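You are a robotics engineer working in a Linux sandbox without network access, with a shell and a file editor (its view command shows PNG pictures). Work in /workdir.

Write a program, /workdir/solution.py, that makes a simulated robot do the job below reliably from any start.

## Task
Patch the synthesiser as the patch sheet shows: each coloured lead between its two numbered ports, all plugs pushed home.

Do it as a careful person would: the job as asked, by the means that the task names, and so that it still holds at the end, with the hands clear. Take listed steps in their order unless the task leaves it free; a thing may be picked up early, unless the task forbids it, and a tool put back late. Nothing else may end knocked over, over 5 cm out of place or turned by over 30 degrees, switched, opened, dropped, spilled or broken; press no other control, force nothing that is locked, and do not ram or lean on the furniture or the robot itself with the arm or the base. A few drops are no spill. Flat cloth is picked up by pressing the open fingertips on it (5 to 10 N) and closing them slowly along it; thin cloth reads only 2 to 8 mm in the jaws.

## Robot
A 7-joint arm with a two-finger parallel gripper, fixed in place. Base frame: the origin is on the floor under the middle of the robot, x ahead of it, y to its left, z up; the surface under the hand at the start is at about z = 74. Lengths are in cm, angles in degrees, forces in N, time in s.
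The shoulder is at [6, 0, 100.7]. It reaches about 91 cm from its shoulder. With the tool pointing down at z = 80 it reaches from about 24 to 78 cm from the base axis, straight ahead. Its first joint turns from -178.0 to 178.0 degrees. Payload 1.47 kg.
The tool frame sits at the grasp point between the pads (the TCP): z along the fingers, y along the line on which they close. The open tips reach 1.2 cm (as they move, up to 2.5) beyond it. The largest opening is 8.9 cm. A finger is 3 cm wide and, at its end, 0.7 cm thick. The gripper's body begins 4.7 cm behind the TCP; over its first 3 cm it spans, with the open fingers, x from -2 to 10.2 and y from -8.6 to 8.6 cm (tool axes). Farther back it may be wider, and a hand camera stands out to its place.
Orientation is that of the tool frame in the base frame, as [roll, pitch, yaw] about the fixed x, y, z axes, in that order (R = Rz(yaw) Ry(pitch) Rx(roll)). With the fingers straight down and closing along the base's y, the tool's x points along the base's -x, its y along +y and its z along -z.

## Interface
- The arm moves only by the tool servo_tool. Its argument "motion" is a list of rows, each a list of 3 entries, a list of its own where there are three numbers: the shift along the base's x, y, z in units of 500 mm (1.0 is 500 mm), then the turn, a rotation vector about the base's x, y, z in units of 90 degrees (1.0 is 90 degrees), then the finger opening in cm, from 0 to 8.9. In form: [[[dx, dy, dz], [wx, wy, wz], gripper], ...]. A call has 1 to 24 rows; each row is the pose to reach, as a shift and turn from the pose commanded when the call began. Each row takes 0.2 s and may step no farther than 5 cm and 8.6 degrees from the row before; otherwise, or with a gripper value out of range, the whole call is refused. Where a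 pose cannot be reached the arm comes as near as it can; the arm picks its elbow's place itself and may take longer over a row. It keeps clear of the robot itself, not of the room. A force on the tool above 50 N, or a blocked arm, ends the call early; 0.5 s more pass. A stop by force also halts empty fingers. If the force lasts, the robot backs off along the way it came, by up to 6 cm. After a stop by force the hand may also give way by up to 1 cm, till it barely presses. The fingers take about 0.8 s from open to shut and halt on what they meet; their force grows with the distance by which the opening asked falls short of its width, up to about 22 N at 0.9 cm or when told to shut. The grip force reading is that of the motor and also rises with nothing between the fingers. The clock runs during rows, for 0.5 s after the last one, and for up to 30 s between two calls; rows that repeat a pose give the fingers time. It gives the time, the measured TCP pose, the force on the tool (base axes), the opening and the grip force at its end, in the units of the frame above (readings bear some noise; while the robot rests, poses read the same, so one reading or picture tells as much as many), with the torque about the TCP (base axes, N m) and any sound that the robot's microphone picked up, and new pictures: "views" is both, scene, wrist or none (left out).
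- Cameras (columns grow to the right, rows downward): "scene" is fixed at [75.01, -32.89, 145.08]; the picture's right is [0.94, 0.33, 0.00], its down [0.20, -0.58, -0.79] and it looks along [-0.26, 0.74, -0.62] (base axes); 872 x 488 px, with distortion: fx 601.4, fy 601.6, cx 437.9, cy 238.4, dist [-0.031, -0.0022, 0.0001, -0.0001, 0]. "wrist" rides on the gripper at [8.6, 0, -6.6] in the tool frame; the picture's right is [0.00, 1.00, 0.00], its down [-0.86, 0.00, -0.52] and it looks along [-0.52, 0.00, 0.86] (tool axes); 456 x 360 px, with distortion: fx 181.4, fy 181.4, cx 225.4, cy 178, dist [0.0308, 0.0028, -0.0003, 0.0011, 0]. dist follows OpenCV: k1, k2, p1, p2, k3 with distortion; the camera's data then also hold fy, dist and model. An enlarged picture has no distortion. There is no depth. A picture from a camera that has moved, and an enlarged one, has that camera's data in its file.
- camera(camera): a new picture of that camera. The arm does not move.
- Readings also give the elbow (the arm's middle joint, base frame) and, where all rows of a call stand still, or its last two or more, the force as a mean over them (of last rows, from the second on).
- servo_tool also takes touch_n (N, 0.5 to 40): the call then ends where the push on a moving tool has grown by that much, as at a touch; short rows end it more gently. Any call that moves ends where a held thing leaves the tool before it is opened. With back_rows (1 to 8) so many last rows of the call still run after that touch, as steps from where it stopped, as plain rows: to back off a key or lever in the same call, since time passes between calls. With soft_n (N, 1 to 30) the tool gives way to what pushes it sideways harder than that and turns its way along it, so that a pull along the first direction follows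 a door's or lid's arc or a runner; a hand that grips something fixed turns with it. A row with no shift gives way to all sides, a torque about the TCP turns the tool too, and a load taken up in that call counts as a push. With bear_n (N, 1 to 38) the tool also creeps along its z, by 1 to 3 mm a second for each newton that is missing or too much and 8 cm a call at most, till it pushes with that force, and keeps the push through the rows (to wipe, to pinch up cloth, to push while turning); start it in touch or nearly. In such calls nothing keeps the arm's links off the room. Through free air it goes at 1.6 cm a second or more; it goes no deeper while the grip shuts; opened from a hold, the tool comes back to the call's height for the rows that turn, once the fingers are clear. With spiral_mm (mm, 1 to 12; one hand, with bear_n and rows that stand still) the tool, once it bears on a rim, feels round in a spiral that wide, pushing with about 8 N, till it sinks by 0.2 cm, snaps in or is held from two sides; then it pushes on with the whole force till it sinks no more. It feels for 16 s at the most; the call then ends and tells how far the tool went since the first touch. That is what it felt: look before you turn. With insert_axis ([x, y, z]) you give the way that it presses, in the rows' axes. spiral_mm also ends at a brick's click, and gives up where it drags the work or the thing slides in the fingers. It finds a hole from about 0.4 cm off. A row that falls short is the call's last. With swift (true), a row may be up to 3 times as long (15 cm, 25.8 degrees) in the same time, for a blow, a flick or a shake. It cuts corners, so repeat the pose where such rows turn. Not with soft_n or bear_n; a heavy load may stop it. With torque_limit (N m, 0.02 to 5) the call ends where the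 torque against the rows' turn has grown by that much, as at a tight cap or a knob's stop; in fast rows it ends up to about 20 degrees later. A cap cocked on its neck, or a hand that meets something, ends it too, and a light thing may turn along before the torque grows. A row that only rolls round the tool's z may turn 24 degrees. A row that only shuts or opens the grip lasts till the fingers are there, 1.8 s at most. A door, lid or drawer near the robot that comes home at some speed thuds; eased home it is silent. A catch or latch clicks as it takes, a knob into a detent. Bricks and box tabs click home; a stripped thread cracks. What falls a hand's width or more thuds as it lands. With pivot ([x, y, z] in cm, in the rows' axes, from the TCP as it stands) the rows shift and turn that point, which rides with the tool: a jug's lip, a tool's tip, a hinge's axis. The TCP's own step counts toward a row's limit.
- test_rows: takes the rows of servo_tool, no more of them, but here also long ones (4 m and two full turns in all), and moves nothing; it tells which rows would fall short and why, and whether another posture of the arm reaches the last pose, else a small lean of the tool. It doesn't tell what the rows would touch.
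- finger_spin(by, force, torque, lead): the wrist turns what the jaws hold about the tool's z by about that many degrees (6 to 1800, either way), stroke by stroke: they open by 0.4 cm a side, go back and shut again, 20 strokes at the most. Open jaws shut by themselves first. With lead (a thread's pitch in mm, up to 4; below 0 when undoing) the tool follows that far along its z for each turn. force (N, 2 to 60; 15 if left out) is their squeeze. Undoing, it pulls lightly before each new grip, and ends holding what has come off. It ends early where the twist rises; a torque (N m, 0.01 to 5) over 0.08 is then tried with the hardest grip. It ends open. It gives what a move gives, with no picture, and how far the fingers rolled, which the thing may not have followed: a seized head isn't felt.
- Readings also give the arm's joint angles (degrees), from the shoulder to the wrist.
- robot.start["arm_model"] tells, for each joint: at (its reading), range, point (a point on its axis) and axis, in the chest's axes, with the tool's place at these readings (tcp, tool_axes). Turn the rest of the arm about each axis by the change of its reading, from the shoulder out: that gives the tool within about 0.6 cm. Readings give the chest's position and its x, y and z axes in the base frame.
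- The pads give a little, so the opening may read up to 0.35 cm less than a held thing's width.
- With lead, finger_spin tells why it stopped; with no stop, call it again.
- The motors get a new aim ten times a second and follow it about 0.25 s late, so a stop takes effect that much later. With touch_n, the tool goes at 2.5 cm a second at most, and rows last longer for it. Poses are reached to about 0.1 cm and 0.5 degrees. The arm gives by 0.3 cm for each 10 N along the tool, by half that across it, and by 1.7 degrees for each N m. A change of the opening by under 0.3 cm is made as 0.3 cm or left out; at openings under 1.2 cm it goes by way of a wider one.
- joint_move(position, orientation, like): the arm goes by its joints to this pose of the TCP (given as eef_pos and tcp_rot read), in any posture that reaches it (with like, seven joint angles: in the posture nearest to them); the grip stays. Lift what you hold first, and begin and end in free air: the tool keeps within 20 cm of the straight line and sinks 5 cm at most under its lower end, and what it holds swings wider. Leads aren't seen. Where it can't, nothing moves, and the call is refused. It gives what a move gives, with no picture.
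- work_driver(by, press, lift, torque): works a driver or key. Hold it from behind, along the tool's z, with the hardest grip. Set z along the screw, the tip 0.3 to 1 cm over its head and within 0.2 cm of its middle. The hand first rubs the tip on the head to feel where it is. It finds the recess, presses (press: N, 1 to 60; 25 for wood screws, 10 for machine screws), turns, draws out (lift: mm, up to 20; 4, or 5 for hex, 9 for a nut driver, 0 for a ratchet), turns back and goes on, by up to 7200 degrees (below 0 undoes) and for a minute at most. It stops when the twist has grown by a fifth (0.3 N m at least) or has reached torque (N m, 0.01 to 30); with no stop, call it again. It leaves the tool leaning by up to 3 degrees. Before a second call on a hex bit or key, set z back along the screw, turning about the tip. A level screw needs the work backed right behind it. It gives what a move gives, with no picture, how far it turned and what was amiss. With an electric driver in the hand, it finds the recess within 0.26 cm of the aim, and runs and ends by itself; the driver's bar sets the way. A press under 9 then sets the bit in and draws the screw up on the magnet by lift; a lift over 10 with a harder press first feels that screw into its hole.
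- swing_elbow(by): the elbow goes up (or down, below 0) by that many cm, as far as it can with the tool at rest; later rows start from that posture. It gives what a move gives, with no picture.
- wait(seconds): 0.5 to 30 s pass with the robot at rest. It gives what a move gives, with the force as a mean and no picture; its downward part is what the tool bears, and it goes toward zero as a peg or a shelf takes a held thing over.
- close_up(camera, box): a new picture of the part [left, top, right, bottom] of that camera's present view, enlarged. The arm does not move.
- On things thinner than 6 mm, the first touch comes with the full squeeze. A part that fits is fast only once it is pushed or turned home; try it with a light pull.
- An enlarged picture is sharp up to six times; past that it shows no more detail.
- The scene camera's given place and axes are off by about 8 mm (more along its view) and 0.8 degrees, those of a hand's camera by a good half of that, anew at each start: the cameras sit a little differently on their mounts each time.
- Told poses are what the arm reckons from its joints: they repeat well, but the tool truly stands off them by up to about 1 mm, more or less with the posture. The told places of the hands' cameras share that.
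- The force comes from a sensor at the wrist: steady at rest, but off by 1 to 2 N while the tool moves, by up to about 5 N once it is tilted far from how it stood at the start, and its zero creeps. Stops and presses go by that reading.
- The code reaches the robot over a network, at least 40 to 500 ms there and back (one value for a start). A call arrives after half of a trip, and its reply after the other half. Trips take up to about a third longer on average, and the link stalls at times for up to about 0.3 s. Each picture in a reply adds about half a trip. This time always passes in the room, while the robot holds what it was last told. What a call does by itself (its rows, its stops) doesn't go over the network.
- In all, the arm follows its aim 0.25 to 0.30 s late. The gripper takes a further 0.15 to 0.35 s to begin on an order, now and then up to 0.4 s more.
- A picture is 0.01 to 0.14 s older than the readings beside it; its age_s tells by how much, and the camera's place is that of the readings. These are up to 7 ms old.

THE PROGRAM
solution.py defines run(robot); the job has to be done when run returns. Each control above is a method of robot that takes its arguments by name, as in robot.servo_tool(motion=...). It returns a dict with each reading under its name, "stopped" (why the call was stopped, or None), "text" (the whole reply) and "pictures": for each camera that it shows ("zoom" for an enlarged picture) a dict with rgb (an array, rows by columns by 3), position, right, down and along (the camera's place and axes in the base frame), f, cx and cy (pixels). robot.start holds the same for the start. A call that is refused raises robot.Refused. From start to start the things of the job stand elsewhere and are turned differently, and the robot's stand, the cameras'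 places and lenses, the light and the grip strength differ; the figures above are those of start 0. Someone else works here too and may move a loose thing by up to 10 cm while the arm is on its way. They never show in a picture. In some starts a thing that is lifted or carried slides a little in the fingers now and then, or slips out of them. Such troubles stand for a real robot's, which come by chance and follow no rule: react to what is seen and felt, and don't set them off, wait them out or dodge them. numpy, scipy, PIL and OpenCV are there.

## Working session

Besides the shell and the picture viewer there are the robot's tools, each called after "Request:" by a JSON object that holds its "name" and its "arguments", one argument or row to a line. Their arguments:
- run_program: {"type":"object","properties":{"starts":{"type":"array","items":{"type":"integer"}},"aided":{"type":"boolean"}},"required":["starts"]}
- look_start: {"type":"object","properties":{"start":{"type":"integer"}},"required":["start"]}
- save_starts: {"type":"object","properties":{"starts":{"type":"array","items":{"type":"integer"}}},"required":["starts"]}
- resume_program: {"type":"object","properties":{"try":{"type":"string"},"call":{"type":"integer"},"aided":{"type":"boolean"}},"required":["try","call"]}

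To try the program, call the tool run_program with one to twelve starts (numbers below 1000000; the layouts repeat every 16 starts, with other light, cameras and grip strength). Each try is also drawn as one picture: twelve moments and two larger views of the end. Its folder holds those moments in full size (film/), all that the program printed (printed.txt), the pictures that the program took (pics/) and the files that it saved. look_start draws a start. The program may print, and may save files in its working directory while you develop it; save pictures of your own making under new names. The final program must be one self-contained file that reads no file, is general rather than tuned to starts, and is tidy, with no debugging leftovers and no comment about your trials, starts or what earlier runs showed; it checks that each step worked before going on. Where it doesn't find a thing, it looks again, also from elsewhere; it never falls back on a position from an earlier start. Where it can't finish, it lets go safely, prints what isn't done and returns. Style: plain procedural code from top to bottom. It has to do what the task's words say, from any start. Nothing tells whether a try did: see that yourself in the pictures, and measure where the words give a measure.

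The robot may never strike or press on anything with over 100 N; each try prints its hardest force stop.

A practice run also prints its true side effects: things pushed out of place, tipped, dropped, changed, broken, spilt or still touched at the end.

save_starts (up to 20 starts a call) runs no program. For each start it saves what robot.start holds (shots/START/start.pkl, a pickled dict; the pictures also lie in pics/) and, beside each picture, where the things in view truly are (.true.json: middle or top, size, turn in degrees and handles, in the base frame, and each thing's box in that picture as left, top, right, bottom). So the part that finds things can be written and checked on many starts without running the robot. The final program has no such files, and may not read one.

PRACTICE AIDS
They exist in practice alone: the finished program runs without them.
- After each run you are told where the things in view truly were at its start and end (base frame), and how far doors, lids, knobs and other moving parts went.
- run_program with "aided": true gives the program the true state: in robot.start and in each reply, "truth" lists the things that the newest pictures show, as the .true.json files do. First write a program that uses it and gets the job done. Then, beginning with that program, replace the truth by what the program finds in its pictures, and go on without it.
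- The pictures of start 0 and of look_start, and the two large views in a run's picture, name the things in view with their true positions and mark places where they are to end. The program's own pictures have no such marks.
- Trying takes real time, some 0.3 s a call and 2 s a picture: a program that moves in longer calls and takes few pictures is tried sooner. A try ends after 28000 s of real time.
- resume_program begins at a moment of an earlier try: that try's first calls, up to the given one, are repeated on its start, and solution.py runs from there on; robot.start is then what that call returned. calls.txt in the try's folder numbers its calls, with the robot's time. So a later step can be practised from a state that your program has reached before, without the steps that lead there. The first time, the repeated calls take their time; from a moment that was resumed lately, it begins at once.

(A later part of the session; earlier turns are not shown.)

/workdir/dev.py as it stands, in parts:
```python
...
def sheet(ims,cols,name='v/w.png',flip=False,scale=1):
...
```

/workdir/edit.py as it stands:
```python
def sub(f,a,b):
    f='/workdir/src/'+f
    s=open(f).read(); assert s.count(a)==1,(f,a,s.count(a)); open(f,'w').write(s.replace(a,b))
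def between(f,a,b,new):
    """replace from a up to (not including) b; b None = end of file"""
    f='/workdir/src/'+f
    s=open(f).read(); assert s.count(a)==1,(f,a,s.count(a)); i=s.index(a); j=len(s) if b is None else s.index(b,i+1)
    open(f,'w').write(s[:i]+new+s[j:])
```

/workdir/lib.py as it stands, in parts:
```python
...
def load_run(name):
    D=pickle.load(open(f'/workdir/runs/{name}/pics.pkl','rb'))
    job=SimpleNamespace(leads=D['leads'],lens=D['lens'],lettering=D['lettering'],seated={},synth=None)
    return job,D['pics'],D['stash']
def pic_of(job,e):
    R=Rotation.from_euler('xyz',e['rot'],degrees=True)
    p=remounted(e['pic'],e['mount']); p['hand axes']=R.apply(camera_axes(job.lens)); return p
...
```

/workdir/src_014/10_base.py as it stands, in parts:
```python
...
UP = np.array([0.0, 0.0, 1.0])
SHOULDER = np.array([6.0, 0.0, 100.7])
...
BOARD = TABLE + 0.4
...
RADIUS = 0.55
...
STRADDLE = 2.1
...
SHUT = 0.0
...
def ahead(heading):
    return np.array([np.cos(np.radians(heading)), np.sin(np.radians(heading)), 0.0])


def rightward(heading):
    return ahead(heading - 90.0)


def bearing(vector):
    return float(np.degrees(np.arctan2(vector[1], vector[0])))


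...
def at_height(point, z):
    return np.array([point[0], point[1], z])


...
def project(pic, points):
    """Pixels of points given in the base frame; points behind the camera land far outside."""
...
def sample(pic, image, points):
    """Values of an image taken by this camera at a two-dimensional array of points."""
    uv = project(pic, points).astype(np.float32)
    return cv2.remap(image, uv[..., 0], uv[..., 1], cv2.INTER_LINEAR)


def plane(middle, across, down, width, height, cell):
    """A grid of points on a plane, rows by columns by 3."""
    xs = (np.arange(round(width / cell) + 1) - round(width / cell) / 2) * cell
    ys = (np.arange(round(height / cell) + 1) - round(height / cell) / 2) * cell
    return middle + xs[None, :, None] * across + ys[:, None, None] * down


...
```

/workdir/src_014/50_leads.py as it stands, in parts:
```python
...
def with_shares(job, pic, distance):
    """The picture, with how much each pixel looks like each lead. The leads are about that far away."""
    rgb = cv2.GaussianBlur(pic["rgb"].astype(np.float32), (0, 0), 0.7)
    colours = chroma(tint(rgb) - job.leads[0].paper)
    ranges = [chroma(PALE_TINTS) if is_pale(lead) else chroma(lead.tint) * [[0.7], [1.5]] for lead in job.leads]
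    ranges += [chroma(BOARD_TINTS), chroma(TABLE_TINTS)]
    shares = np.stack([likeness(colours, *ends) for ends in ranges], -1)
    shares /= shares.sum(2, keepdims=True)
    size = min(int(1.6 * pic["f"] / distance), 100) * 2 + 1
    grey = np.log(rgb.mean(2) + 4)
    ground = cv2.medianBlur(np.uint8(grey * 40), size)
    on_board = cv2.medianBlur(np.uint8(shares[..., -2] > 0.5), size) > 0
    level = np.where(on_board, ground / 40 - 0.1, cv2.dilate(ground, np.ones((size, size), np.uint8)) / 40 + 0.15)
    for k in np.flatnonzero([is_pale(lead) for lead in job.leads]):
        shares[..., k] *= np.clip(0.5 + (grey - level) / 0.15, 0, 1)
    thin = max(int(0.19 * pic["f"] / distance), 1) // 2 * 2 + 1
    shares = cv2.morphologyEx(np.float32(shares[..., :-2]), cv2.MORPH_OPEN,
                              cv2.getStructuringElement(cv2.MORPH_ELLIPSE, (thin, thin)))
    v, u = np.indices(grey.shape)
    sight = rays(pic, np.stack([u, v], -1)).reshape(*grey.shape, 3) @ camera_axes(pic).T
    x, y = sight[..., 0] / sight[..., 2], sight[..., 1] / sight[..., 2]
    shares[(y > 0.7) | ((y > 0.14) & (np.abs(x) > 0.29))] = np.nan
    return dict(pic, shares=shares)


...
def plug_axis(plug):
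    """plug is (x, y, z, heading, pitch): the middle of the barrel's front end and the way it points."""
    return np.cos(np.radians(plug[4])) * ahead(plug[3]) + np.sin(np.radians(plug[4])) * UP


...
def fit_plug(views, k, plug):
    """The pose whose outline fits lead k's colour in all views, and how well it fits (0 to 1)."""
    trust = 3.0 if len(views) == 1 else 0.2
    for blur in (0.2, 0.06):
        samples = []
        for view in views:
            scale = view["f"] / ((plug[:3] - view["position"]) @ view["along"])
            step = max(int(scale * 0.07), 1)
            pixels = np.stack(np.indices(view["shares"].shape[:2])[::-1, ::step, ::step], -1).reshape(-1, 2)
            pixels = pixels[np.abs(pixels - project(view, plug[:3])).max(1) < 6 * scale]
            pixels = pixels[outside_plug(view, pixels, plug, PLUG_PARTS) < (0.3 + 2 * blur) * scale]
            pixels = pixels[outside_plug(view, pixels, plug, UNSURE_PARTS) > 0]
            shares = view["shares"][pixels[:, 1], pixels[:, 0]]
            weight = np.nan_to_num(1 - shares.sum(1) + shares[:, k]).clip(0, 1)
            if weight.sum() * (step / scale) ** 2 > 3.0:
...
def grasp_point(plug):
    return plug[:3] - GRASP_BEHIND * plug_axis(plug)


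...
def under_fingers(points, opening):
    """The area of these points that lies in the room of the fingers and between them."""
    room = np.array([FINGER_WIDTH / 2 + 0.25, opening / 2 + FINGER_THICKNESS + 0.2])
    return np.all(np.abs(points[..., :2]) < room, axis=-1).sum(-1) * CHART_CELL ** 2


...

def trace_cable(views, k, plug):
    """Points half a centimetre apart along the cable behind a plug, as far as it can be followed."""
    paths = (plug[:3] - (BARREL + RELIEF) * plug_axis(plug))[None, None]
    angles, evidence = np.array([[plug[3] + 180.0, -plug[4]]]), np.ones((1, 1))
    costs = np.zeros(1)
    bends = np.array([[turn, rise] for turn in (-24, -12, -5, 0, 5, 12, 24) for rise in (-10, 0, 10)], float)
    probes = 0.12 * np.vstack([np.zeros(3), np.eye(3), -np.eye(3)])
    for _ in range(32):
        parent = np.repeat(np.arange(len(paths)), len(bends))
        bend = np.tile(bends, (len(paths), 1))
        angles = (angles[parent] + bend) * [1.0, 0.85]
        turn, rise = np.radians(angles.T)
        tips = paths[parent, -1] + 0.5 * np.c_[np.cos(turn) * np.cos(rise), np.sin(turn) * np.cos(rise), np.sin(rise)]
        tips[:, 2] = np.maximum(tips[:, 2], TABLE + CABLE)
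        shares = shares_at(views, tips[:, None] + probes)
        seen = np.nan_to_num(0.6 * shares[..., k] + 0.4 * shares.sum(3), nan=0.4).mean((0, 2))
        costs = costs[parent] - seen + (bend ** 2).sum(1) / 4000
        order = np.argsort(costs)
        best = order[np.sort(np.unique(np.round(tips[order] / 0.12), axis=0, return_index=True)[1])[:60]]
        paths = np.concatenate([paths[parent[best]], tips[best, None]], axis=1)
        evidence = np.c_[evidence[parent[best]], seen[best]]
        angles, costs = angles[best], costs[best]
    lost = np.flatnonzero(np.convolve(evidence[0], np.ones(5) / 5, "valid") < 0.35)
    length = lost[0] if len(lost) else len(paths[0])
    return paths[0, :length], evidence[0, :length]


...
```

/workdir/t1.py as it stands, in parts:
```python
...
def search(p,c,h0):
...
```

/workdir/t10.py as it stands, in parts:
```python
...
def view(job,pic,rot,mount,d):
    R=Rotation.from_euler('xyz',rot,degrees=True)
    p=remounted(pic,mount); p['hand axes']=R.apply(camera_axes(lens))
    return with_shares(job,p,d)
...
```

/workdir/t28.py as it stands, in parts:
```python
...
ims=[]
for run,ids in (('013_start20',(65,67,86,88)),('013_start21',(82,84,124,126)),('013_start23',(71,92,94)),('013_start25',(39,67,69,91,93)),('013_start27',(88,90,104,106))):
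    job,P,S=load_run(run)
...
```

View /workdir/v/w.png

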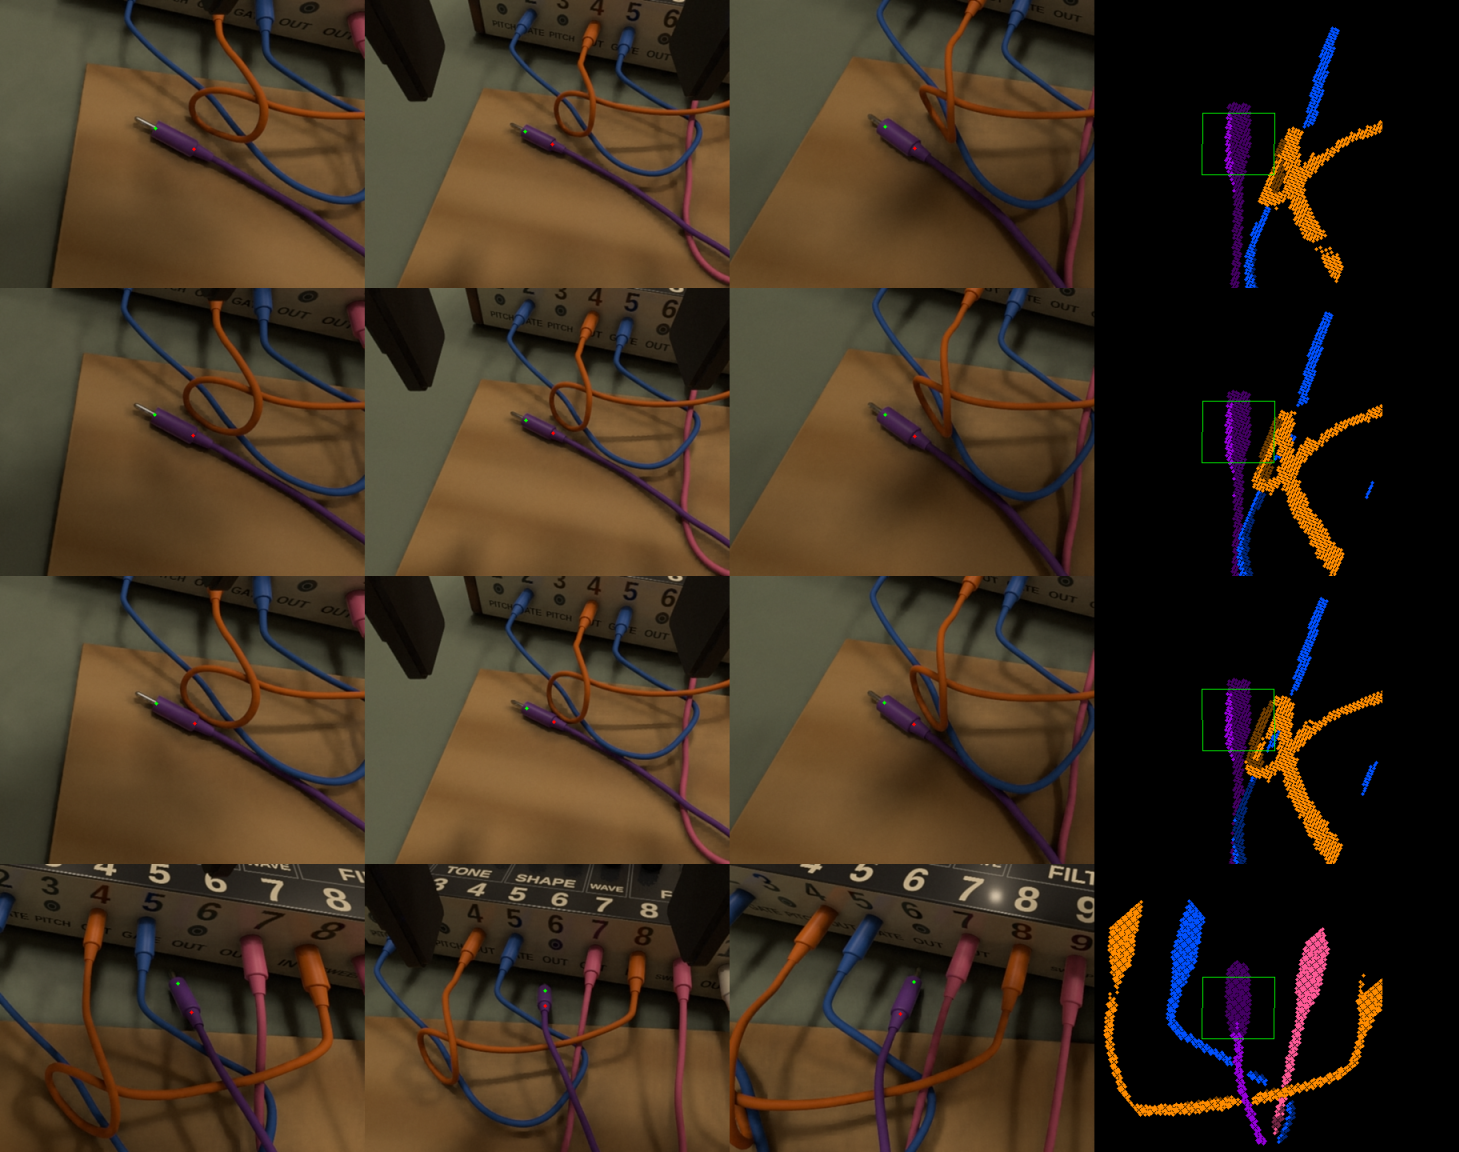

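```bash
cd /workdir && cat > t39.py <<'E'
import os,re,numpy as np
R=[]
for run in sorted(os.listdir('runs')):
    if not run.startswith(('010','013','014')): continue
    txt=open(f'runs/{run}/out.txt').read()
    for blk in re.split(r'(?<=\n)(?= *[\d.]+ close )',txt)[1:]:
        end=re.search(r' == (\w+) (\w+) (.*)',blk)
        if not end: continue
        blk=blk[:end.end()]
        g=re.search(r' grip (\S+) \S+ \[.*\] (\S+)',blk); d=re.search(r' depth (\S+)',blk); w=re.search(r' way (\S+) (\S+)',blk); z=re.search(r' z (\S+) h (\S+) p (\S+)',blk)
        if not g or not d: continue
        R.append((float(d[1]),float(g[1]),float(g[2]),float(w[1]),float(w[2]),end[3],'left the tool' in blk,' spiral ' in blk,run[:3]+'/'+run.split('start')[1],end[1]+end[2],float(z[1])))
print(len(R))
for r in sorted(R):
    if r[0]<0.3 or r[1]<1.06 or r[1]>1.12 or r[6] or r[5]!='None': print('d %.2f w %.2f tilt %.0f way %.1f %.1f'%r[:5],r[5],'LEFT'*r[6],'SP'*r[7],*r[8:])
print('spiral 014:',[sum(r[7] for r in R if r[8]==k) for k in sorted({r[8] for r in R if r[8].startswith('014')})])
print(np.histogram([r[0] for r in R],[-1,0.15,0.25,0.3,0.35,0.4,0.5,1]))
E
python3 t39.py
```

```text
244
d -0.61 w 2.08 tilt 6 way 0.7 2.8 no clean grip   013/21 white11 74.9
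d -0.53 w 2.07 tilt 3 way 0.0 1.9 no clean grip   013/29 white11 74.95
d -0.48 w 2.08 tilt 4 way 2.0 0.6 no clean grip   010/3 purple6 75.07
d -0.47 w 2.07 tilt 3 way 0.0 0.6 no clean grip   013/29 white11 74.97
d -0.47 w 2.08 tilt 3 way 1.6 2.5 no clean grip   013/28 purple6 75.0
d -0.47 w 2.08 tilt 5 way 0.0 0.5 no clean grip   013/21 white11 75.05
d -0.26 w 2.08 tilt 3 way 2.4 3.1 no clean grip   013/33 purple6 75.01
d -0.21 w 2.07 tilt 3 way 0.0 2.4 no clean grip   013/30 purple6 75.47
d -0.18 w 2.07 tilt 3 way 1.2 1.2 no clean grip   014/30 orange4 74.99
d -0.18 w 2.08 tilt 3 way 0.4 0.3 no clean grip   010/3 white11 75.1
d -0.13 w 2.07 tilt 7 way 1.6 4.0 no clean grip   013/30 purple12 75.12
d -0.10 w 2.07 tilt 7 way 2.3 4.3 no clean grip   013/30 purple12 75.17
d -0.09 w 2.08 tilt 3 way 2.3 2.4 no clean grip   013/27 purple6 75.03
d -0.08 w 2.12 tilt 3 way 2.2 2.3 no clean grip   014/17 purple6 75.09
d -0.07 w 2.07 tilt 3 way 2.6 3.5 no clean grip   013/22 purple12 75.05
d -0.00 w 2.07 tilt 3 way 2.5 3.0 no clean grip   013/29 purple12 74.89
d 0.04 w 2.08 tilt 4 way 0.5 0.7 no clean grip   013/23 white11 74.99
d 0.09 w 2.08 tilt 18 way 0.0 0.0 no clean grip   014/26 purple12 74.62
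d 0.10 w 2.08 tilt 14 way 0.0 0.0 no clean grip   014/26 purple12 74.59
d 0.10 w 2.08 tilt 18 way 0.0 0.0 no clean grip   014/26 purple12 74.63
d 0.12 w 2.08 tilt 18 way 0.0 0.0 no clean grip   014/26 purple12 74.6
d 0.13 w 2.08 tilt 14 way 0.0 0.0 no clean grip   014/26 purple12 74.59
d 0.14 w 2.08 tilt 18 way 0.0 0.0 no clean grip   014/26 purple12 74.66
d 0.15 w 1.05 tilt 3 way 0.4 0.4 None LEFT SP 013/47 orange4 74.95
d 0.16 w 1.08 tilt 3 way 1.3 1.7 None   013/21 purple6 75.0
d 0.17 w 1.08 tilt 10 way 0.2 0.2 None   013/29 purple6 74.47
d 0.18 w 0.00 tilt 3 way 0.2 0.5 no clean grip   014/30 purple6 75.01
d 0.18 w 1.04 tilt 7 way 3.1 3.1 no clean grip   014/26 white10 74.58
d 0.19 w 0.00 tilt 18 way 0.0 0.0 no clean grip   013/25 purple6 74.72
d 0.20 w 1.00 tilt 4 way 0.6 1.4 slipped out LEFT  014/30 purple6 75.02
d 0.20 w 1.07 tilt 3 way 0.7 1.9 None LEFT  013/23 purple12 74.99
d 0.20 w 1.08 tilt 4 way 1.3 1.3 None   014/26 purple6 74.96
d 0.21 w 1.04 tilt 3 way 0.5 0.7 None LEFT  014/30 orange4 75.09
d 0.22 w 0.00 tilt 18 way 0.0 0.0 no clean grip   013/25 purple6 74.71
d 0.23 w 1.04 tilt 3 way 1.1 2.3 missed the port LEFT  014/30 purple6 75.03
d 0.26 w 0.30 tilt 3 way 0.5 1.1 no clean grip   014/30 orange4 75.07
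d 0.27 w 0.99 tilt 5 way 0.0 0.0 None LEFT  013/25 white10 74.7
d 0.27 w 1.09 tilt 3 way 1.3 1.3 no clean grip   013/47 orange4 74.83
d 0.28 w 0.30 tilt 3 way 0.5 1.1 no clean grip   014/30 orange4 75.03
d 0.28 w 1.09 tilt 3 way 0.0 0.0 None   013/33 orange4 74.91
d 0.28 w 1.09 tilt 3 way 0.6 0.9 None   014/47 purple6 74.97
d 0.29 w 1.08 tilt 3 way 0.0 0.0 None   013/29 orange4 74.84
d 0.29 w 1.09 tilt 3 way 1.3 1.3 None   014/47 orange4 74.82
d 0.29 w 1.15 tilt 3 way 0.3 1.1 snagged   014/30 orange4 75.06
d 0.36 w 1.09 tilt 18 way 0.0 0.0 port not seen   013/47 blue2 74.88
d 0.36 w 1.11 tilt 3 way 0.9 1.0 slipped out   014/30 orange4 75.05
d 0.40 w 1.09 tilt 3 way 3.8 0.1 no clean grip   010/10 white10 74.96
d 0.42 w 1.08 tilt 3 way 2.6 0.0 no clean grip   010/8 purple12 74.87
d 0.44 w 1.08 tilt 3 way 0.0 0.0 snagged   010/3 blue2 75.01
d 0.45 w 1.07 tilt 3 way 1.3 1.3 port not seen   013/30 purple12 74.97
d 0.45 w 1.09 tilt 3 way 0.0 0.0 no clean grip   013/27 white11 74.98
d 0.48 w 1.09 tilt 3 way 0.0 0.0 no clean grip   013/28 pink7 75.01
d 0.48 w 1.13 tilt 3 way 0.0 0.0 None   010/0 white10 75.11
d 0.49 w 1.09 tilt 3 way 0.0 0.0 no clean grip   013/27 pink7 75.03
d 0.53 w 1.09 tilt 3 way 0.0 0.0 no clean grip   013/28 white11 75.0
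d 0.57 w 1.09 tilt 4 way 1.1 1.1 snagged   014/47 purple6 74.96
d 0.58 w 1.09 tilt 9 way 4.9 5.0 no clean grip   013/47 purple12 75.04
d 0.68 w 1.07 tilt 3 way 0.0 0.0 no clean grip   013/30 white10 75.07
spiral 014: [0, 1, 1, 0]
(array([23, 12,  9, 21, 26, 91, 62]), array([-1.  ,  0.15,  0.25,  0.3 ,  0.35,  0.4 ,  0.5 ,  1.  ]))
```

```bash
cd /workdir && python3 - <<'E'
from edit import *
sub('50_leads.py','''    """The picture, with how much each pixel looks like each lead. The leads are about that far away."""''','''    """The picture, with how much each pixel looks like each lead and where the board is, about that far away."""''')
sub('50_leads.py','''    return dict(pic, shares=shares)''','''    return dict(pic, shares=shares, board=np.float32(on_board))''')
sub('50_leads.py','''def trace_cable(views, k, plug):''','''def way_aside(job, views, chart, k, point, heading):
    """The shift from a point on lead k to a near place in easy reach with bare board under the open fingers."""
    frame = np.array([ahead(heading), rightward(heading), UP])
    shifts = plane(np.zeros(3), ahead(0.0), ahead(90.0), 10.0, 10.0, 0.5).reshape(-1, 1, 3)
    local = (chart[:, :3] - point) @ frame.T
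    others = local[(chart[:, 3] != k) | (np.abs(local[:, 1]) > 0.85)] - shifts
    crowd = under_fingers(others, STRADDLE + 0.8) + under_fingers(others - [2.0, 0.0, 0.0], SHUT)
    spots = at_height(point, BOARD) + shifts[:, 0] @ frame
    corners = spots[:, None] + plane(np.zeros(3), *frame[:2], 4.4, 4.4, 4.4).reshape(-1, 3)
    board = np.max([sample(view, view["board"], corners) for view in views], axis=0).mean(1)
    too_far = np.linalg.norm((spots - SHOULDER)[:, :2], axis=1) - 66.0
    too_near = 6.0 - (job.synth[:3] - spots) @ ahead(job.synth[3])
    costs = 4 * crowd - 10 * board + 0.5 * too_far.clip(0) + too_near.clip(0) + 0.6 * np.linalg.norm(shifts[:, 0], axis=1)
    return shifts[np.argmin(costs), 0] @ frame


def trace_cable(views, k, plug):''')
E
cat > t40.py <<'E'
from lib import *
ims=[]
for run,ids in (('014_start26',(12,15,18,19,22)),('014_start30',(7,9,10,13,20,21,23)),('013_start25',None),('013_start23',None)):
    job,P,S=load_run(run)
    if ids is None: ids=[i for i,e in enumerate(S) if e['what']=='pull'][:2]+[i for i,e in enumerate(S) if e['what']=='grasp'][3:4]
    for i in ids:
        e=S[i]; job.synth=e['synth']; job.seated=e['seated']; pl=e['plug']; k=e['k']
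        mid=grasp_point(pl) if e['what']=='grasp' else at_height(pl[:3]-8*plug_axis(pl),BOARD+RADIUS)
        views=[with_shares(job,p,np.linalg.norm(mid-p['position'])) for p in (pic_of(job,P[j]) for j in e['views'])]
        pt,h=(grasp_point(pl),pl[3]) if e['what']=='grasp' else (e['path'][4],bearing(e['path'][2]-e['path'][6]))
        t=time.time(); a=way_aside(job,views,e['chart'],k,pt,h); dt=time.time()-t
        v=views[1]; im=np.uint8(np.clip(v['rgb']*(200/np.percentile(v['rgb'],98)),0,255))
        for c,col in ((pt,(255,255,0)),(pt+a,(0,255,0))):
            q=project(v,np.array([at_height(c,BOARD)+x*ahead(h)+y*rightward(h) for x,y in ((1.5,1.75),(1.5,-1.75),(-1.5,-1.75),(-1.5,1.75))]))
            cv2.polylines(im,[q.astype(np.int32)],True,col,1)
        cs,_=cv2.findContours(np.uint8(v['board']),cv2.RETR_LIST,cv2.CHAIN_APPROX_NONE); cv2.drawContours(im,cs,-1,(255,0,0),1)
        im=im[::-1,::-1].copy(); cv2.putText(im,f"{run[-2:]} {i} {e['what']}",(5,25),0,0.8,(0,255,0),2); ims.append(im)
print(dt); dev.sheet(ims,5,scale=0.62)
E
python3 t40.py
```

```text
0.017522811889648438
```

View /workdir/v/w.png

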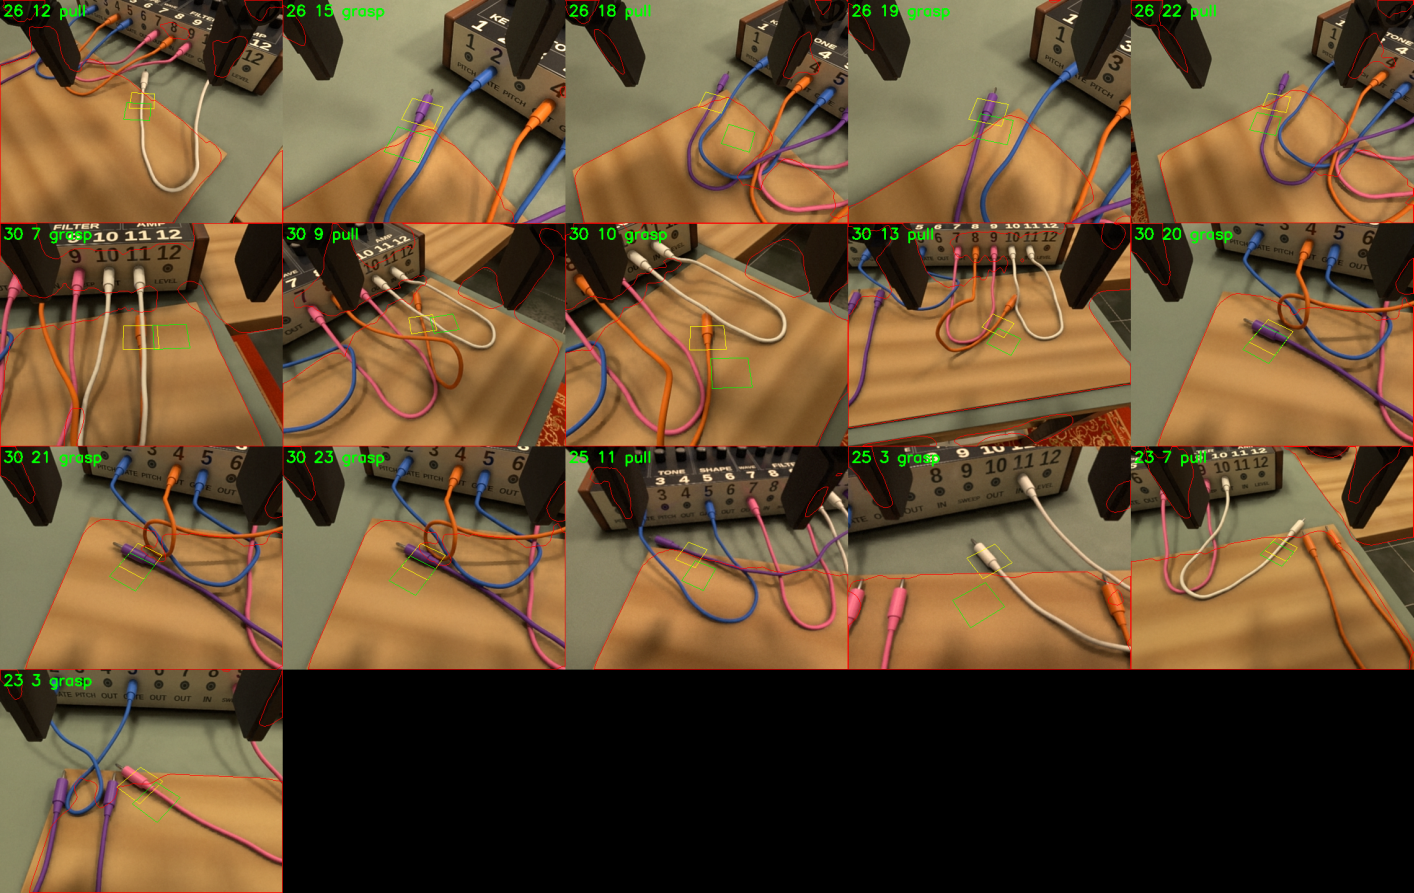

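```bash
cd /workdir && ls && wc -l src/*.py && cat src/10_base.py src/20_arm.py
```

```text
__pycache__
ba.pkl
build.sh
coarse.pkl
cres.pkl
depth.py
dev.py
dev_test_faults.py
edit.py
held.pkl
ins.py
lg.sh
lib.py
pics
pushes.sh
runs
shots
solution.py
src
src_010
src_013
src_014
start0
t1.py
t10.py
t11.py
t12.py
t13.py
t14.py
t15.py
t16.py
t17.py
t18.py
t19.py
t2.py
t20.py
t21.py
t22.py
t23.py
t24.py
t25.py
t26.py
t27.py
t28.py
t29.py
t3.py
t30.py
t31.py
t32.py
t33.py
t34.py
t35.py
t36.py
t37.py
t38.py
t39.py
t4.py
t40.py
t5.py
t6.py
t7.py
t7b.py
t7c.py
t8.py
t9.py
v
vs.py
  153 src/10_base.py
  144 src/20_arm.py
   25 src/25_board.py
   73 src/30_sheet.py
  179 src/40_synth.py
  240 src/50_leads.py
  152 src/60_look.py
  280 src/70_handle.py
  139 src/90_run.py
   92 src/dev_log.py
 1477 total
"""Patch the synthesiser as its patch sheet shows. Lengths in cm, angles in degrees, forces in N."""
from itertools import combinations, permutations
from types import SimpleNamespace

import cv2
import numpy as np
from scipy.optimize import least_squares, minimize
from scipy.spatial.transform import Rotation

UP = np.array([0.0, 0.0, 1.0])
SHOULDER = np.array([6.0, 0.0, 100.7])
TABLE = 74.0
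BOARD = TABLE + 0.4
BOARD_SIZE = (39.0, 20.5)
TAN = np.array([0.33, -0.55])
BOARD_TINTS = [[0.17, -0.27], [0.39, -0.79]]
TABLE_TINTS = [[-0.12, -0.03], [-0.05, -0.24]]
PALE_TINTS = [[-0.015, 0.035], [0.03, -0.07]]

PORTS = 12
PITCH = 3.1
PORT_HEIGHT = 3.6
DISC_RADIUS = 0.56
SYNTH_TOP = TABLE + 7.7
SYNTH_HALF_WIDTH = 21.0

PIN = 1.4
BARREL = 2.5
RELIEF = 1.1
RADIUS = 0.55
RELIEF_RADIUS = 0.36
CABLE = 0.175
PLUG_PARTS = [[(0.0, RADIUS), (BARREL, RADIUS)], [(BARREL, 0.42), (BARREL + RELIEF, 0.27)],
              [(BARREL + RELIEF, CABLE), (BARREL + RELIEF + 0.8, CABLE)]]
UNSURE_PARTS = [[(-PIN, 0.2), (-0.1, 0.2)], [(BARREL + RELIEF + 0.9, 0.5), (BARREL + RELIEF + 1.6, 0.8)]]
GRASP_BEHIND = 1.9
CHART_CELL = 0.15
LOG = []  #DEV

FINGERTIP = 2.5
FINGER_WIDTH = 3.0
FINGER_THICKNESS = 0.7
HAND_POINTS = np.array([[x, y, z] for xs, half, z in (((-1.5, 1.5), 1.8, 2.5), ((-1.5, 1.5), 4.5, -1.5),
                                                      ((-2.0, 4.0, 10.2), 7.0, -4.7))
                        for x in xs for y in (-half, 0.0, half)])
LEANS = (3.0, 8.0, 13.0, 18.0, 22.0)
CRUISE = TABLE + 12.5
CARRY = TABLE + PORT_HEIGHT + 2.6
STAND_OFF = 2.3
AIM_ABOVE = 0.2
SNAG = 5.0
FIRM = 18.0
ATTEMPTS = 10
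OPEN = 8.9
STRADDLE = 2.1
PINCH = 1.4
SHUT = 0.0


# ---------------------------------------------------------------- geometry

def unit(vectors):
    return vectors / np.linalg.norm(vectors, axis=-1, keepdims=True)


def ahead(heading):
    return np.array([np.cos(np.radians(heading)), np.sin(np.radians(heading)), 0.0])


def rightward(heading):
    return ahead(heading - 90.0)


def bearing(vector):
    return float(np.degrees(np.arctan2(vector[1], vector[0])))


def wrap(angle):
    return (angle + 180.0) % 360.0 - 180.0


def at_height(point, z):
    return np.array([point[0], point[1], z])


def hand(heading, lean, roll=0.0):
    """Tool orientation: fingers down, leaning towards the heading, the camera behind them."""
    down = Rotation.from_matrix(np.diag([-1.0, 1.0, -1.0]))
    return Rotation.from_euler("ZXY", [heading, roll, -lean], degrees=True) * down


def camera_axes(pic):
    return np.array([pic["right"], pic["down"], pic["along"]], float)


def project(pic, points):
    """Pixels of points given in the base frame; points behind the camera land far outside."""
    q = (np.asarray(points, float) - pic["position"]) @ camera_axes(pic).T
    depth = np.maximum(q[..., 2], 1e-3)
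    x, y = np.clip(q[..., 0] / depth, -4, 4), np.clip(q[..., 1] / depth, -4, 4)
    if pic.get("dist") is not None:
        k1, k2, p1, p2, k3 = pic["dist"]
        r2 = np.minimum(x * x + y * y, 4.0)
        radial = 1 + r2 * (k1 + r2 * (k2 + r2 * k3))
        x, y = (x * radial + 2 * p1 * x * y + p2 * (r2 + 2 * x * x),
                y * radial + 2 * p2 * x * y + p1 * (r2 + 2 * y * y))
    return np.stack([pic["cx"] + pic["f"] * x, pic["cy"] + pic.get("fy", pic["f"]) * y], -1)


def in_view(pic, points, margin=0.0):
    uv = project(pic, points)
    rows, cols = pic["rgb"].shape[:2]
    return np.all((uv >= margin) & (uv <= np.array([cols, rows]) - 1 - margin), axis=-1)


def rays(pic, pixels):
    """Directions in the base frame of these pixels."""
    lens = np.array([[pic["f"], 0, pic["cx"]], [0, pic.get("fy", pic["f"]), pic["cy"]], [0, 0, 1]], float)
    dist = np.zeros(5) if pic.get("dist") is None else np.array(pic["dist"], float)
    flat = cv2.undistortPoints(np.array(pixels, float).reshape(-1, 1, 2), lens, dist).reshape(-1, 2)
    return unit(np.c_[flat, np.ones(len(flat))] @ camera_axes(pic))


def sample(pic, image, points):
    """Values of an image taken by this camera at a two-dimensional array of points."""
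    uv = project(pic, points).astype(np.float32)
    return cv2.remap(image, uv[..., 0], uv[..., 1], cv2.INTER_LINEAR)


def plane(middle, across, down, width, height, cell):
    """A grid of points on a plane, rows by columns by 3."""
    xs = (np.arange(round(width / cell) + 1) - round(width / cell) / 2) * cell
    ys = (np.arange(round(height / cell) + 1) - round(height / cell) / 2) * cell
    return middle + xs[None, :, None] * across + ys[:, None, None] * down


def remounted(pic, mount):
    """The picture with its camera shifted and turned by the error of its mount."""
    axes = camera_axes(pic)
    right, down, along = Rotation.from_rotvec(mount[3:], degrees=True).as_matrix() @ axes
    return dict(pic, position=np.asarray(pic["position"]) + mount[:3] @ axes, right=right, down=down, along=along)


def log_grey(pic):
    return np.log(pic["rgb"].astype(np.float32).mean(2) + 8)


def tint(rgb):
    """Colour without its brightness: the logarithms of red and of blue over green."""
    logs = np.log(np.asarray(rgb, np.float32) + 4)
    return logs[..., [0, 2]] - logs[..., [1]]


# ---------------------------------------------------------------- moving and taking pictures

def tool_pose(job):
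    return (np.array(job.last["eef_pos"], float),
            Rotation.from_euler("xyz", job.last["tcp_rot"], degrees=True))


def felt_force(job):
    return np.array(job.last.get("mean force", job.last["force"]), float)


def row(shift, turn, grip):
    return [[float(v) / 50 for v in shift], [float(v) / 90 for v in turn], float(grip)]


def servo(job, rows, **options):
    job.last = job.robot.servo_tool(motion=rows, **options)
    job.grip = rows[-1][2]
    trace(job)  #DEV
    return job.last["stopped"] is None


def nudge(job, shift=(0, 0, 0), turn=(0, 0, 0), grip=None, steps=1, rest=1, **options):
    """A short move from the pose last commanded."""
    grip = job.grip if grip is None else grip
    rows = [row(np.multiply(shift, k / steps), np.multiply(turn, k / steps), grip) for k in range(1, steps + 1)]
    return servo(job, rows + rows[-1:] * rest, **options)


def raise_elbow(job):
    """Bring the elbow back up from wherever the last joint's limit has pushed it."""
    try:
        job.last = job.robot.swing_elbow(by=25.0)
    except job.robot.Refused as why:
        note(job, "refused", why)  #DEV
        return
    trace(job)  #DEV


def meets_itself(job):
    return "robot's body" in (job.last["stopped"] or "")


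def move(job, position, rotation, grip=None, stride=3.5, rest=1, **options):
    """A straight move through free air; tells whether the tool got there."""
    for _ in range(4):
        here, turned = tool_pose(job)
        shift, turn = position - here, (rotation * turned.inv()).as_rotvec(degrees=True)
        steps = int(max(np.linalg.norm(shift) / stride, np.linalg.norm(turn) / 7.0)) + 1
        part = min(1.0, 20 / steps)
        if nudge(job, shift * part, turn * part, grip, min(steps, 20), rest, **options):
            if part == 1.0:
                break
        elif meets_itself(job):
            raise_elbow(job)
        else:
            return False
    here, turned = tool_pose(job)
    return np.linalg.norm(here - position) < 0.5 and (rotation * turned.inv()).magnitude() < np.radians(3)


def within_reach(job, poses):
    """Whether the arm, in its present posture, can pass through these poses."""
    here, turned = tool_pose(job)
    rows = [row(p - here, (r * turned.inv()).as_rotvec(degrees=True), job.grip) for p, r in poses]
    text = job.robot.test_rows(motion=rows)["text"]
    if "every row is in reach" not in text: note(job, "reach", text)  #DEV
    return "every row is in reach" in text


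def change_posture(job, position, rotation, side):
    """Go by the joints to a pose in free air, with the last joint wound to the given side."""
    last_joint = 180.0 * side - off_radial(position, bearing(rotation.apply([-1.0, 0.0, 0.0])))
    like = [bearing(position - SHOULDER), 15.0, 0.0, 105.0, 0.0, 70.0, last_joint]
    try:
        job.last = job.robot.joint_move(position=position.tolist(), like=like,
                                        orientation=rotation.as_euler("xyz", degrees=True).tolist())
    except job.robot.Refused as why:
        note(job, "refused", why)  #DEV
        return False
    trace(job)  #DEV
    job.side = side
    return job.last["stopped"] is None


def off_radial(position, heading):
    """How far a heading is from straight away from the shoulder, where the last joint is at its limit."""
    return wrap(heading - bearing(position - SHOULDER))


def easy_heading(job, position, heading, margin):
    """The heading nearest to a wanted one that the last joint allows at this place."""
    return bearing(position - SHOULDER) + job.side * max(job.side * off_radial(position, heading), margin)


def rise(job, height=CRUISE):
    here, turned = tool_pose(job)
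    return here[2] > height - 0.5 or move(job, at_height(here, height), turned, rest=0)


def take_view_from(job, position, rotation):
    """Bring the open hand to a pose above the work and let it settle."""
    return rise(job) and within_reach(job, [(position, rotation)]) and move(job, position, rotation, OPEN, rest=2)


def take_view_with_eye(job, eye, rotation):
    """Likewise, at cruising height, with the camera over a given spot."""
    return take_view_from(job, at_height(eye - rotation.apply(job.lens["position"]), CRUISE), rotation)


def at_tool(job, pic):
    """A picture of the hand camera, with its place reckoned from the tool's last reading."""
    here, turned = tool_pose(job)
    axes = {axis: turned.apply(job.lens[axis]) for axis in ("right", "down", "along")}
    return remounted(dict(pic, position=here + turned.apply(job.lens["position"]), **axes), job.mount)


def from_hand(job, pic):
    """A picture of the hand camera with what is known about its mount."""
    keep(job, pic)  #DEV
    return remounted(pic, job.mount)


def wrist_picture(job):
    return from_hand(job, job.robot.camera(camera="wrist")["pictures"]["wrist"])


def wrist_close_up(job, point, times):
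    """An enlarged picture of the hand camera round a point in the base frame."""
    pic = at_tool(job, job.lens)
    size = np.array(pic["rgb"].shape[1::-1], float)
    corner = np.clip(project(pic, point) - size / times / 2, 0, size - size / times)
    box = [int(round(v)) for v in (*corner, *(corner + size / times))]
    return from_hand(job, job.robot.close_up(camera="wrist", box=box)["pictures"]["zoom"])


def lens_on_tool(reply):
    """The hand camera's data in the tool frame."""
    pic = reply["pictures"]["wrist"]
    back = Rotation.from_euler("xyz", reply["tcp_rot"], degrees=True).inv()
    return dict(pic, position=back.apply(np.asarray(pic["position"]) - reply["eef_pos"]),
                **{axis: back.apply(np.array(pic[axis], float)) for axis in ("right", "down", "along")})
```

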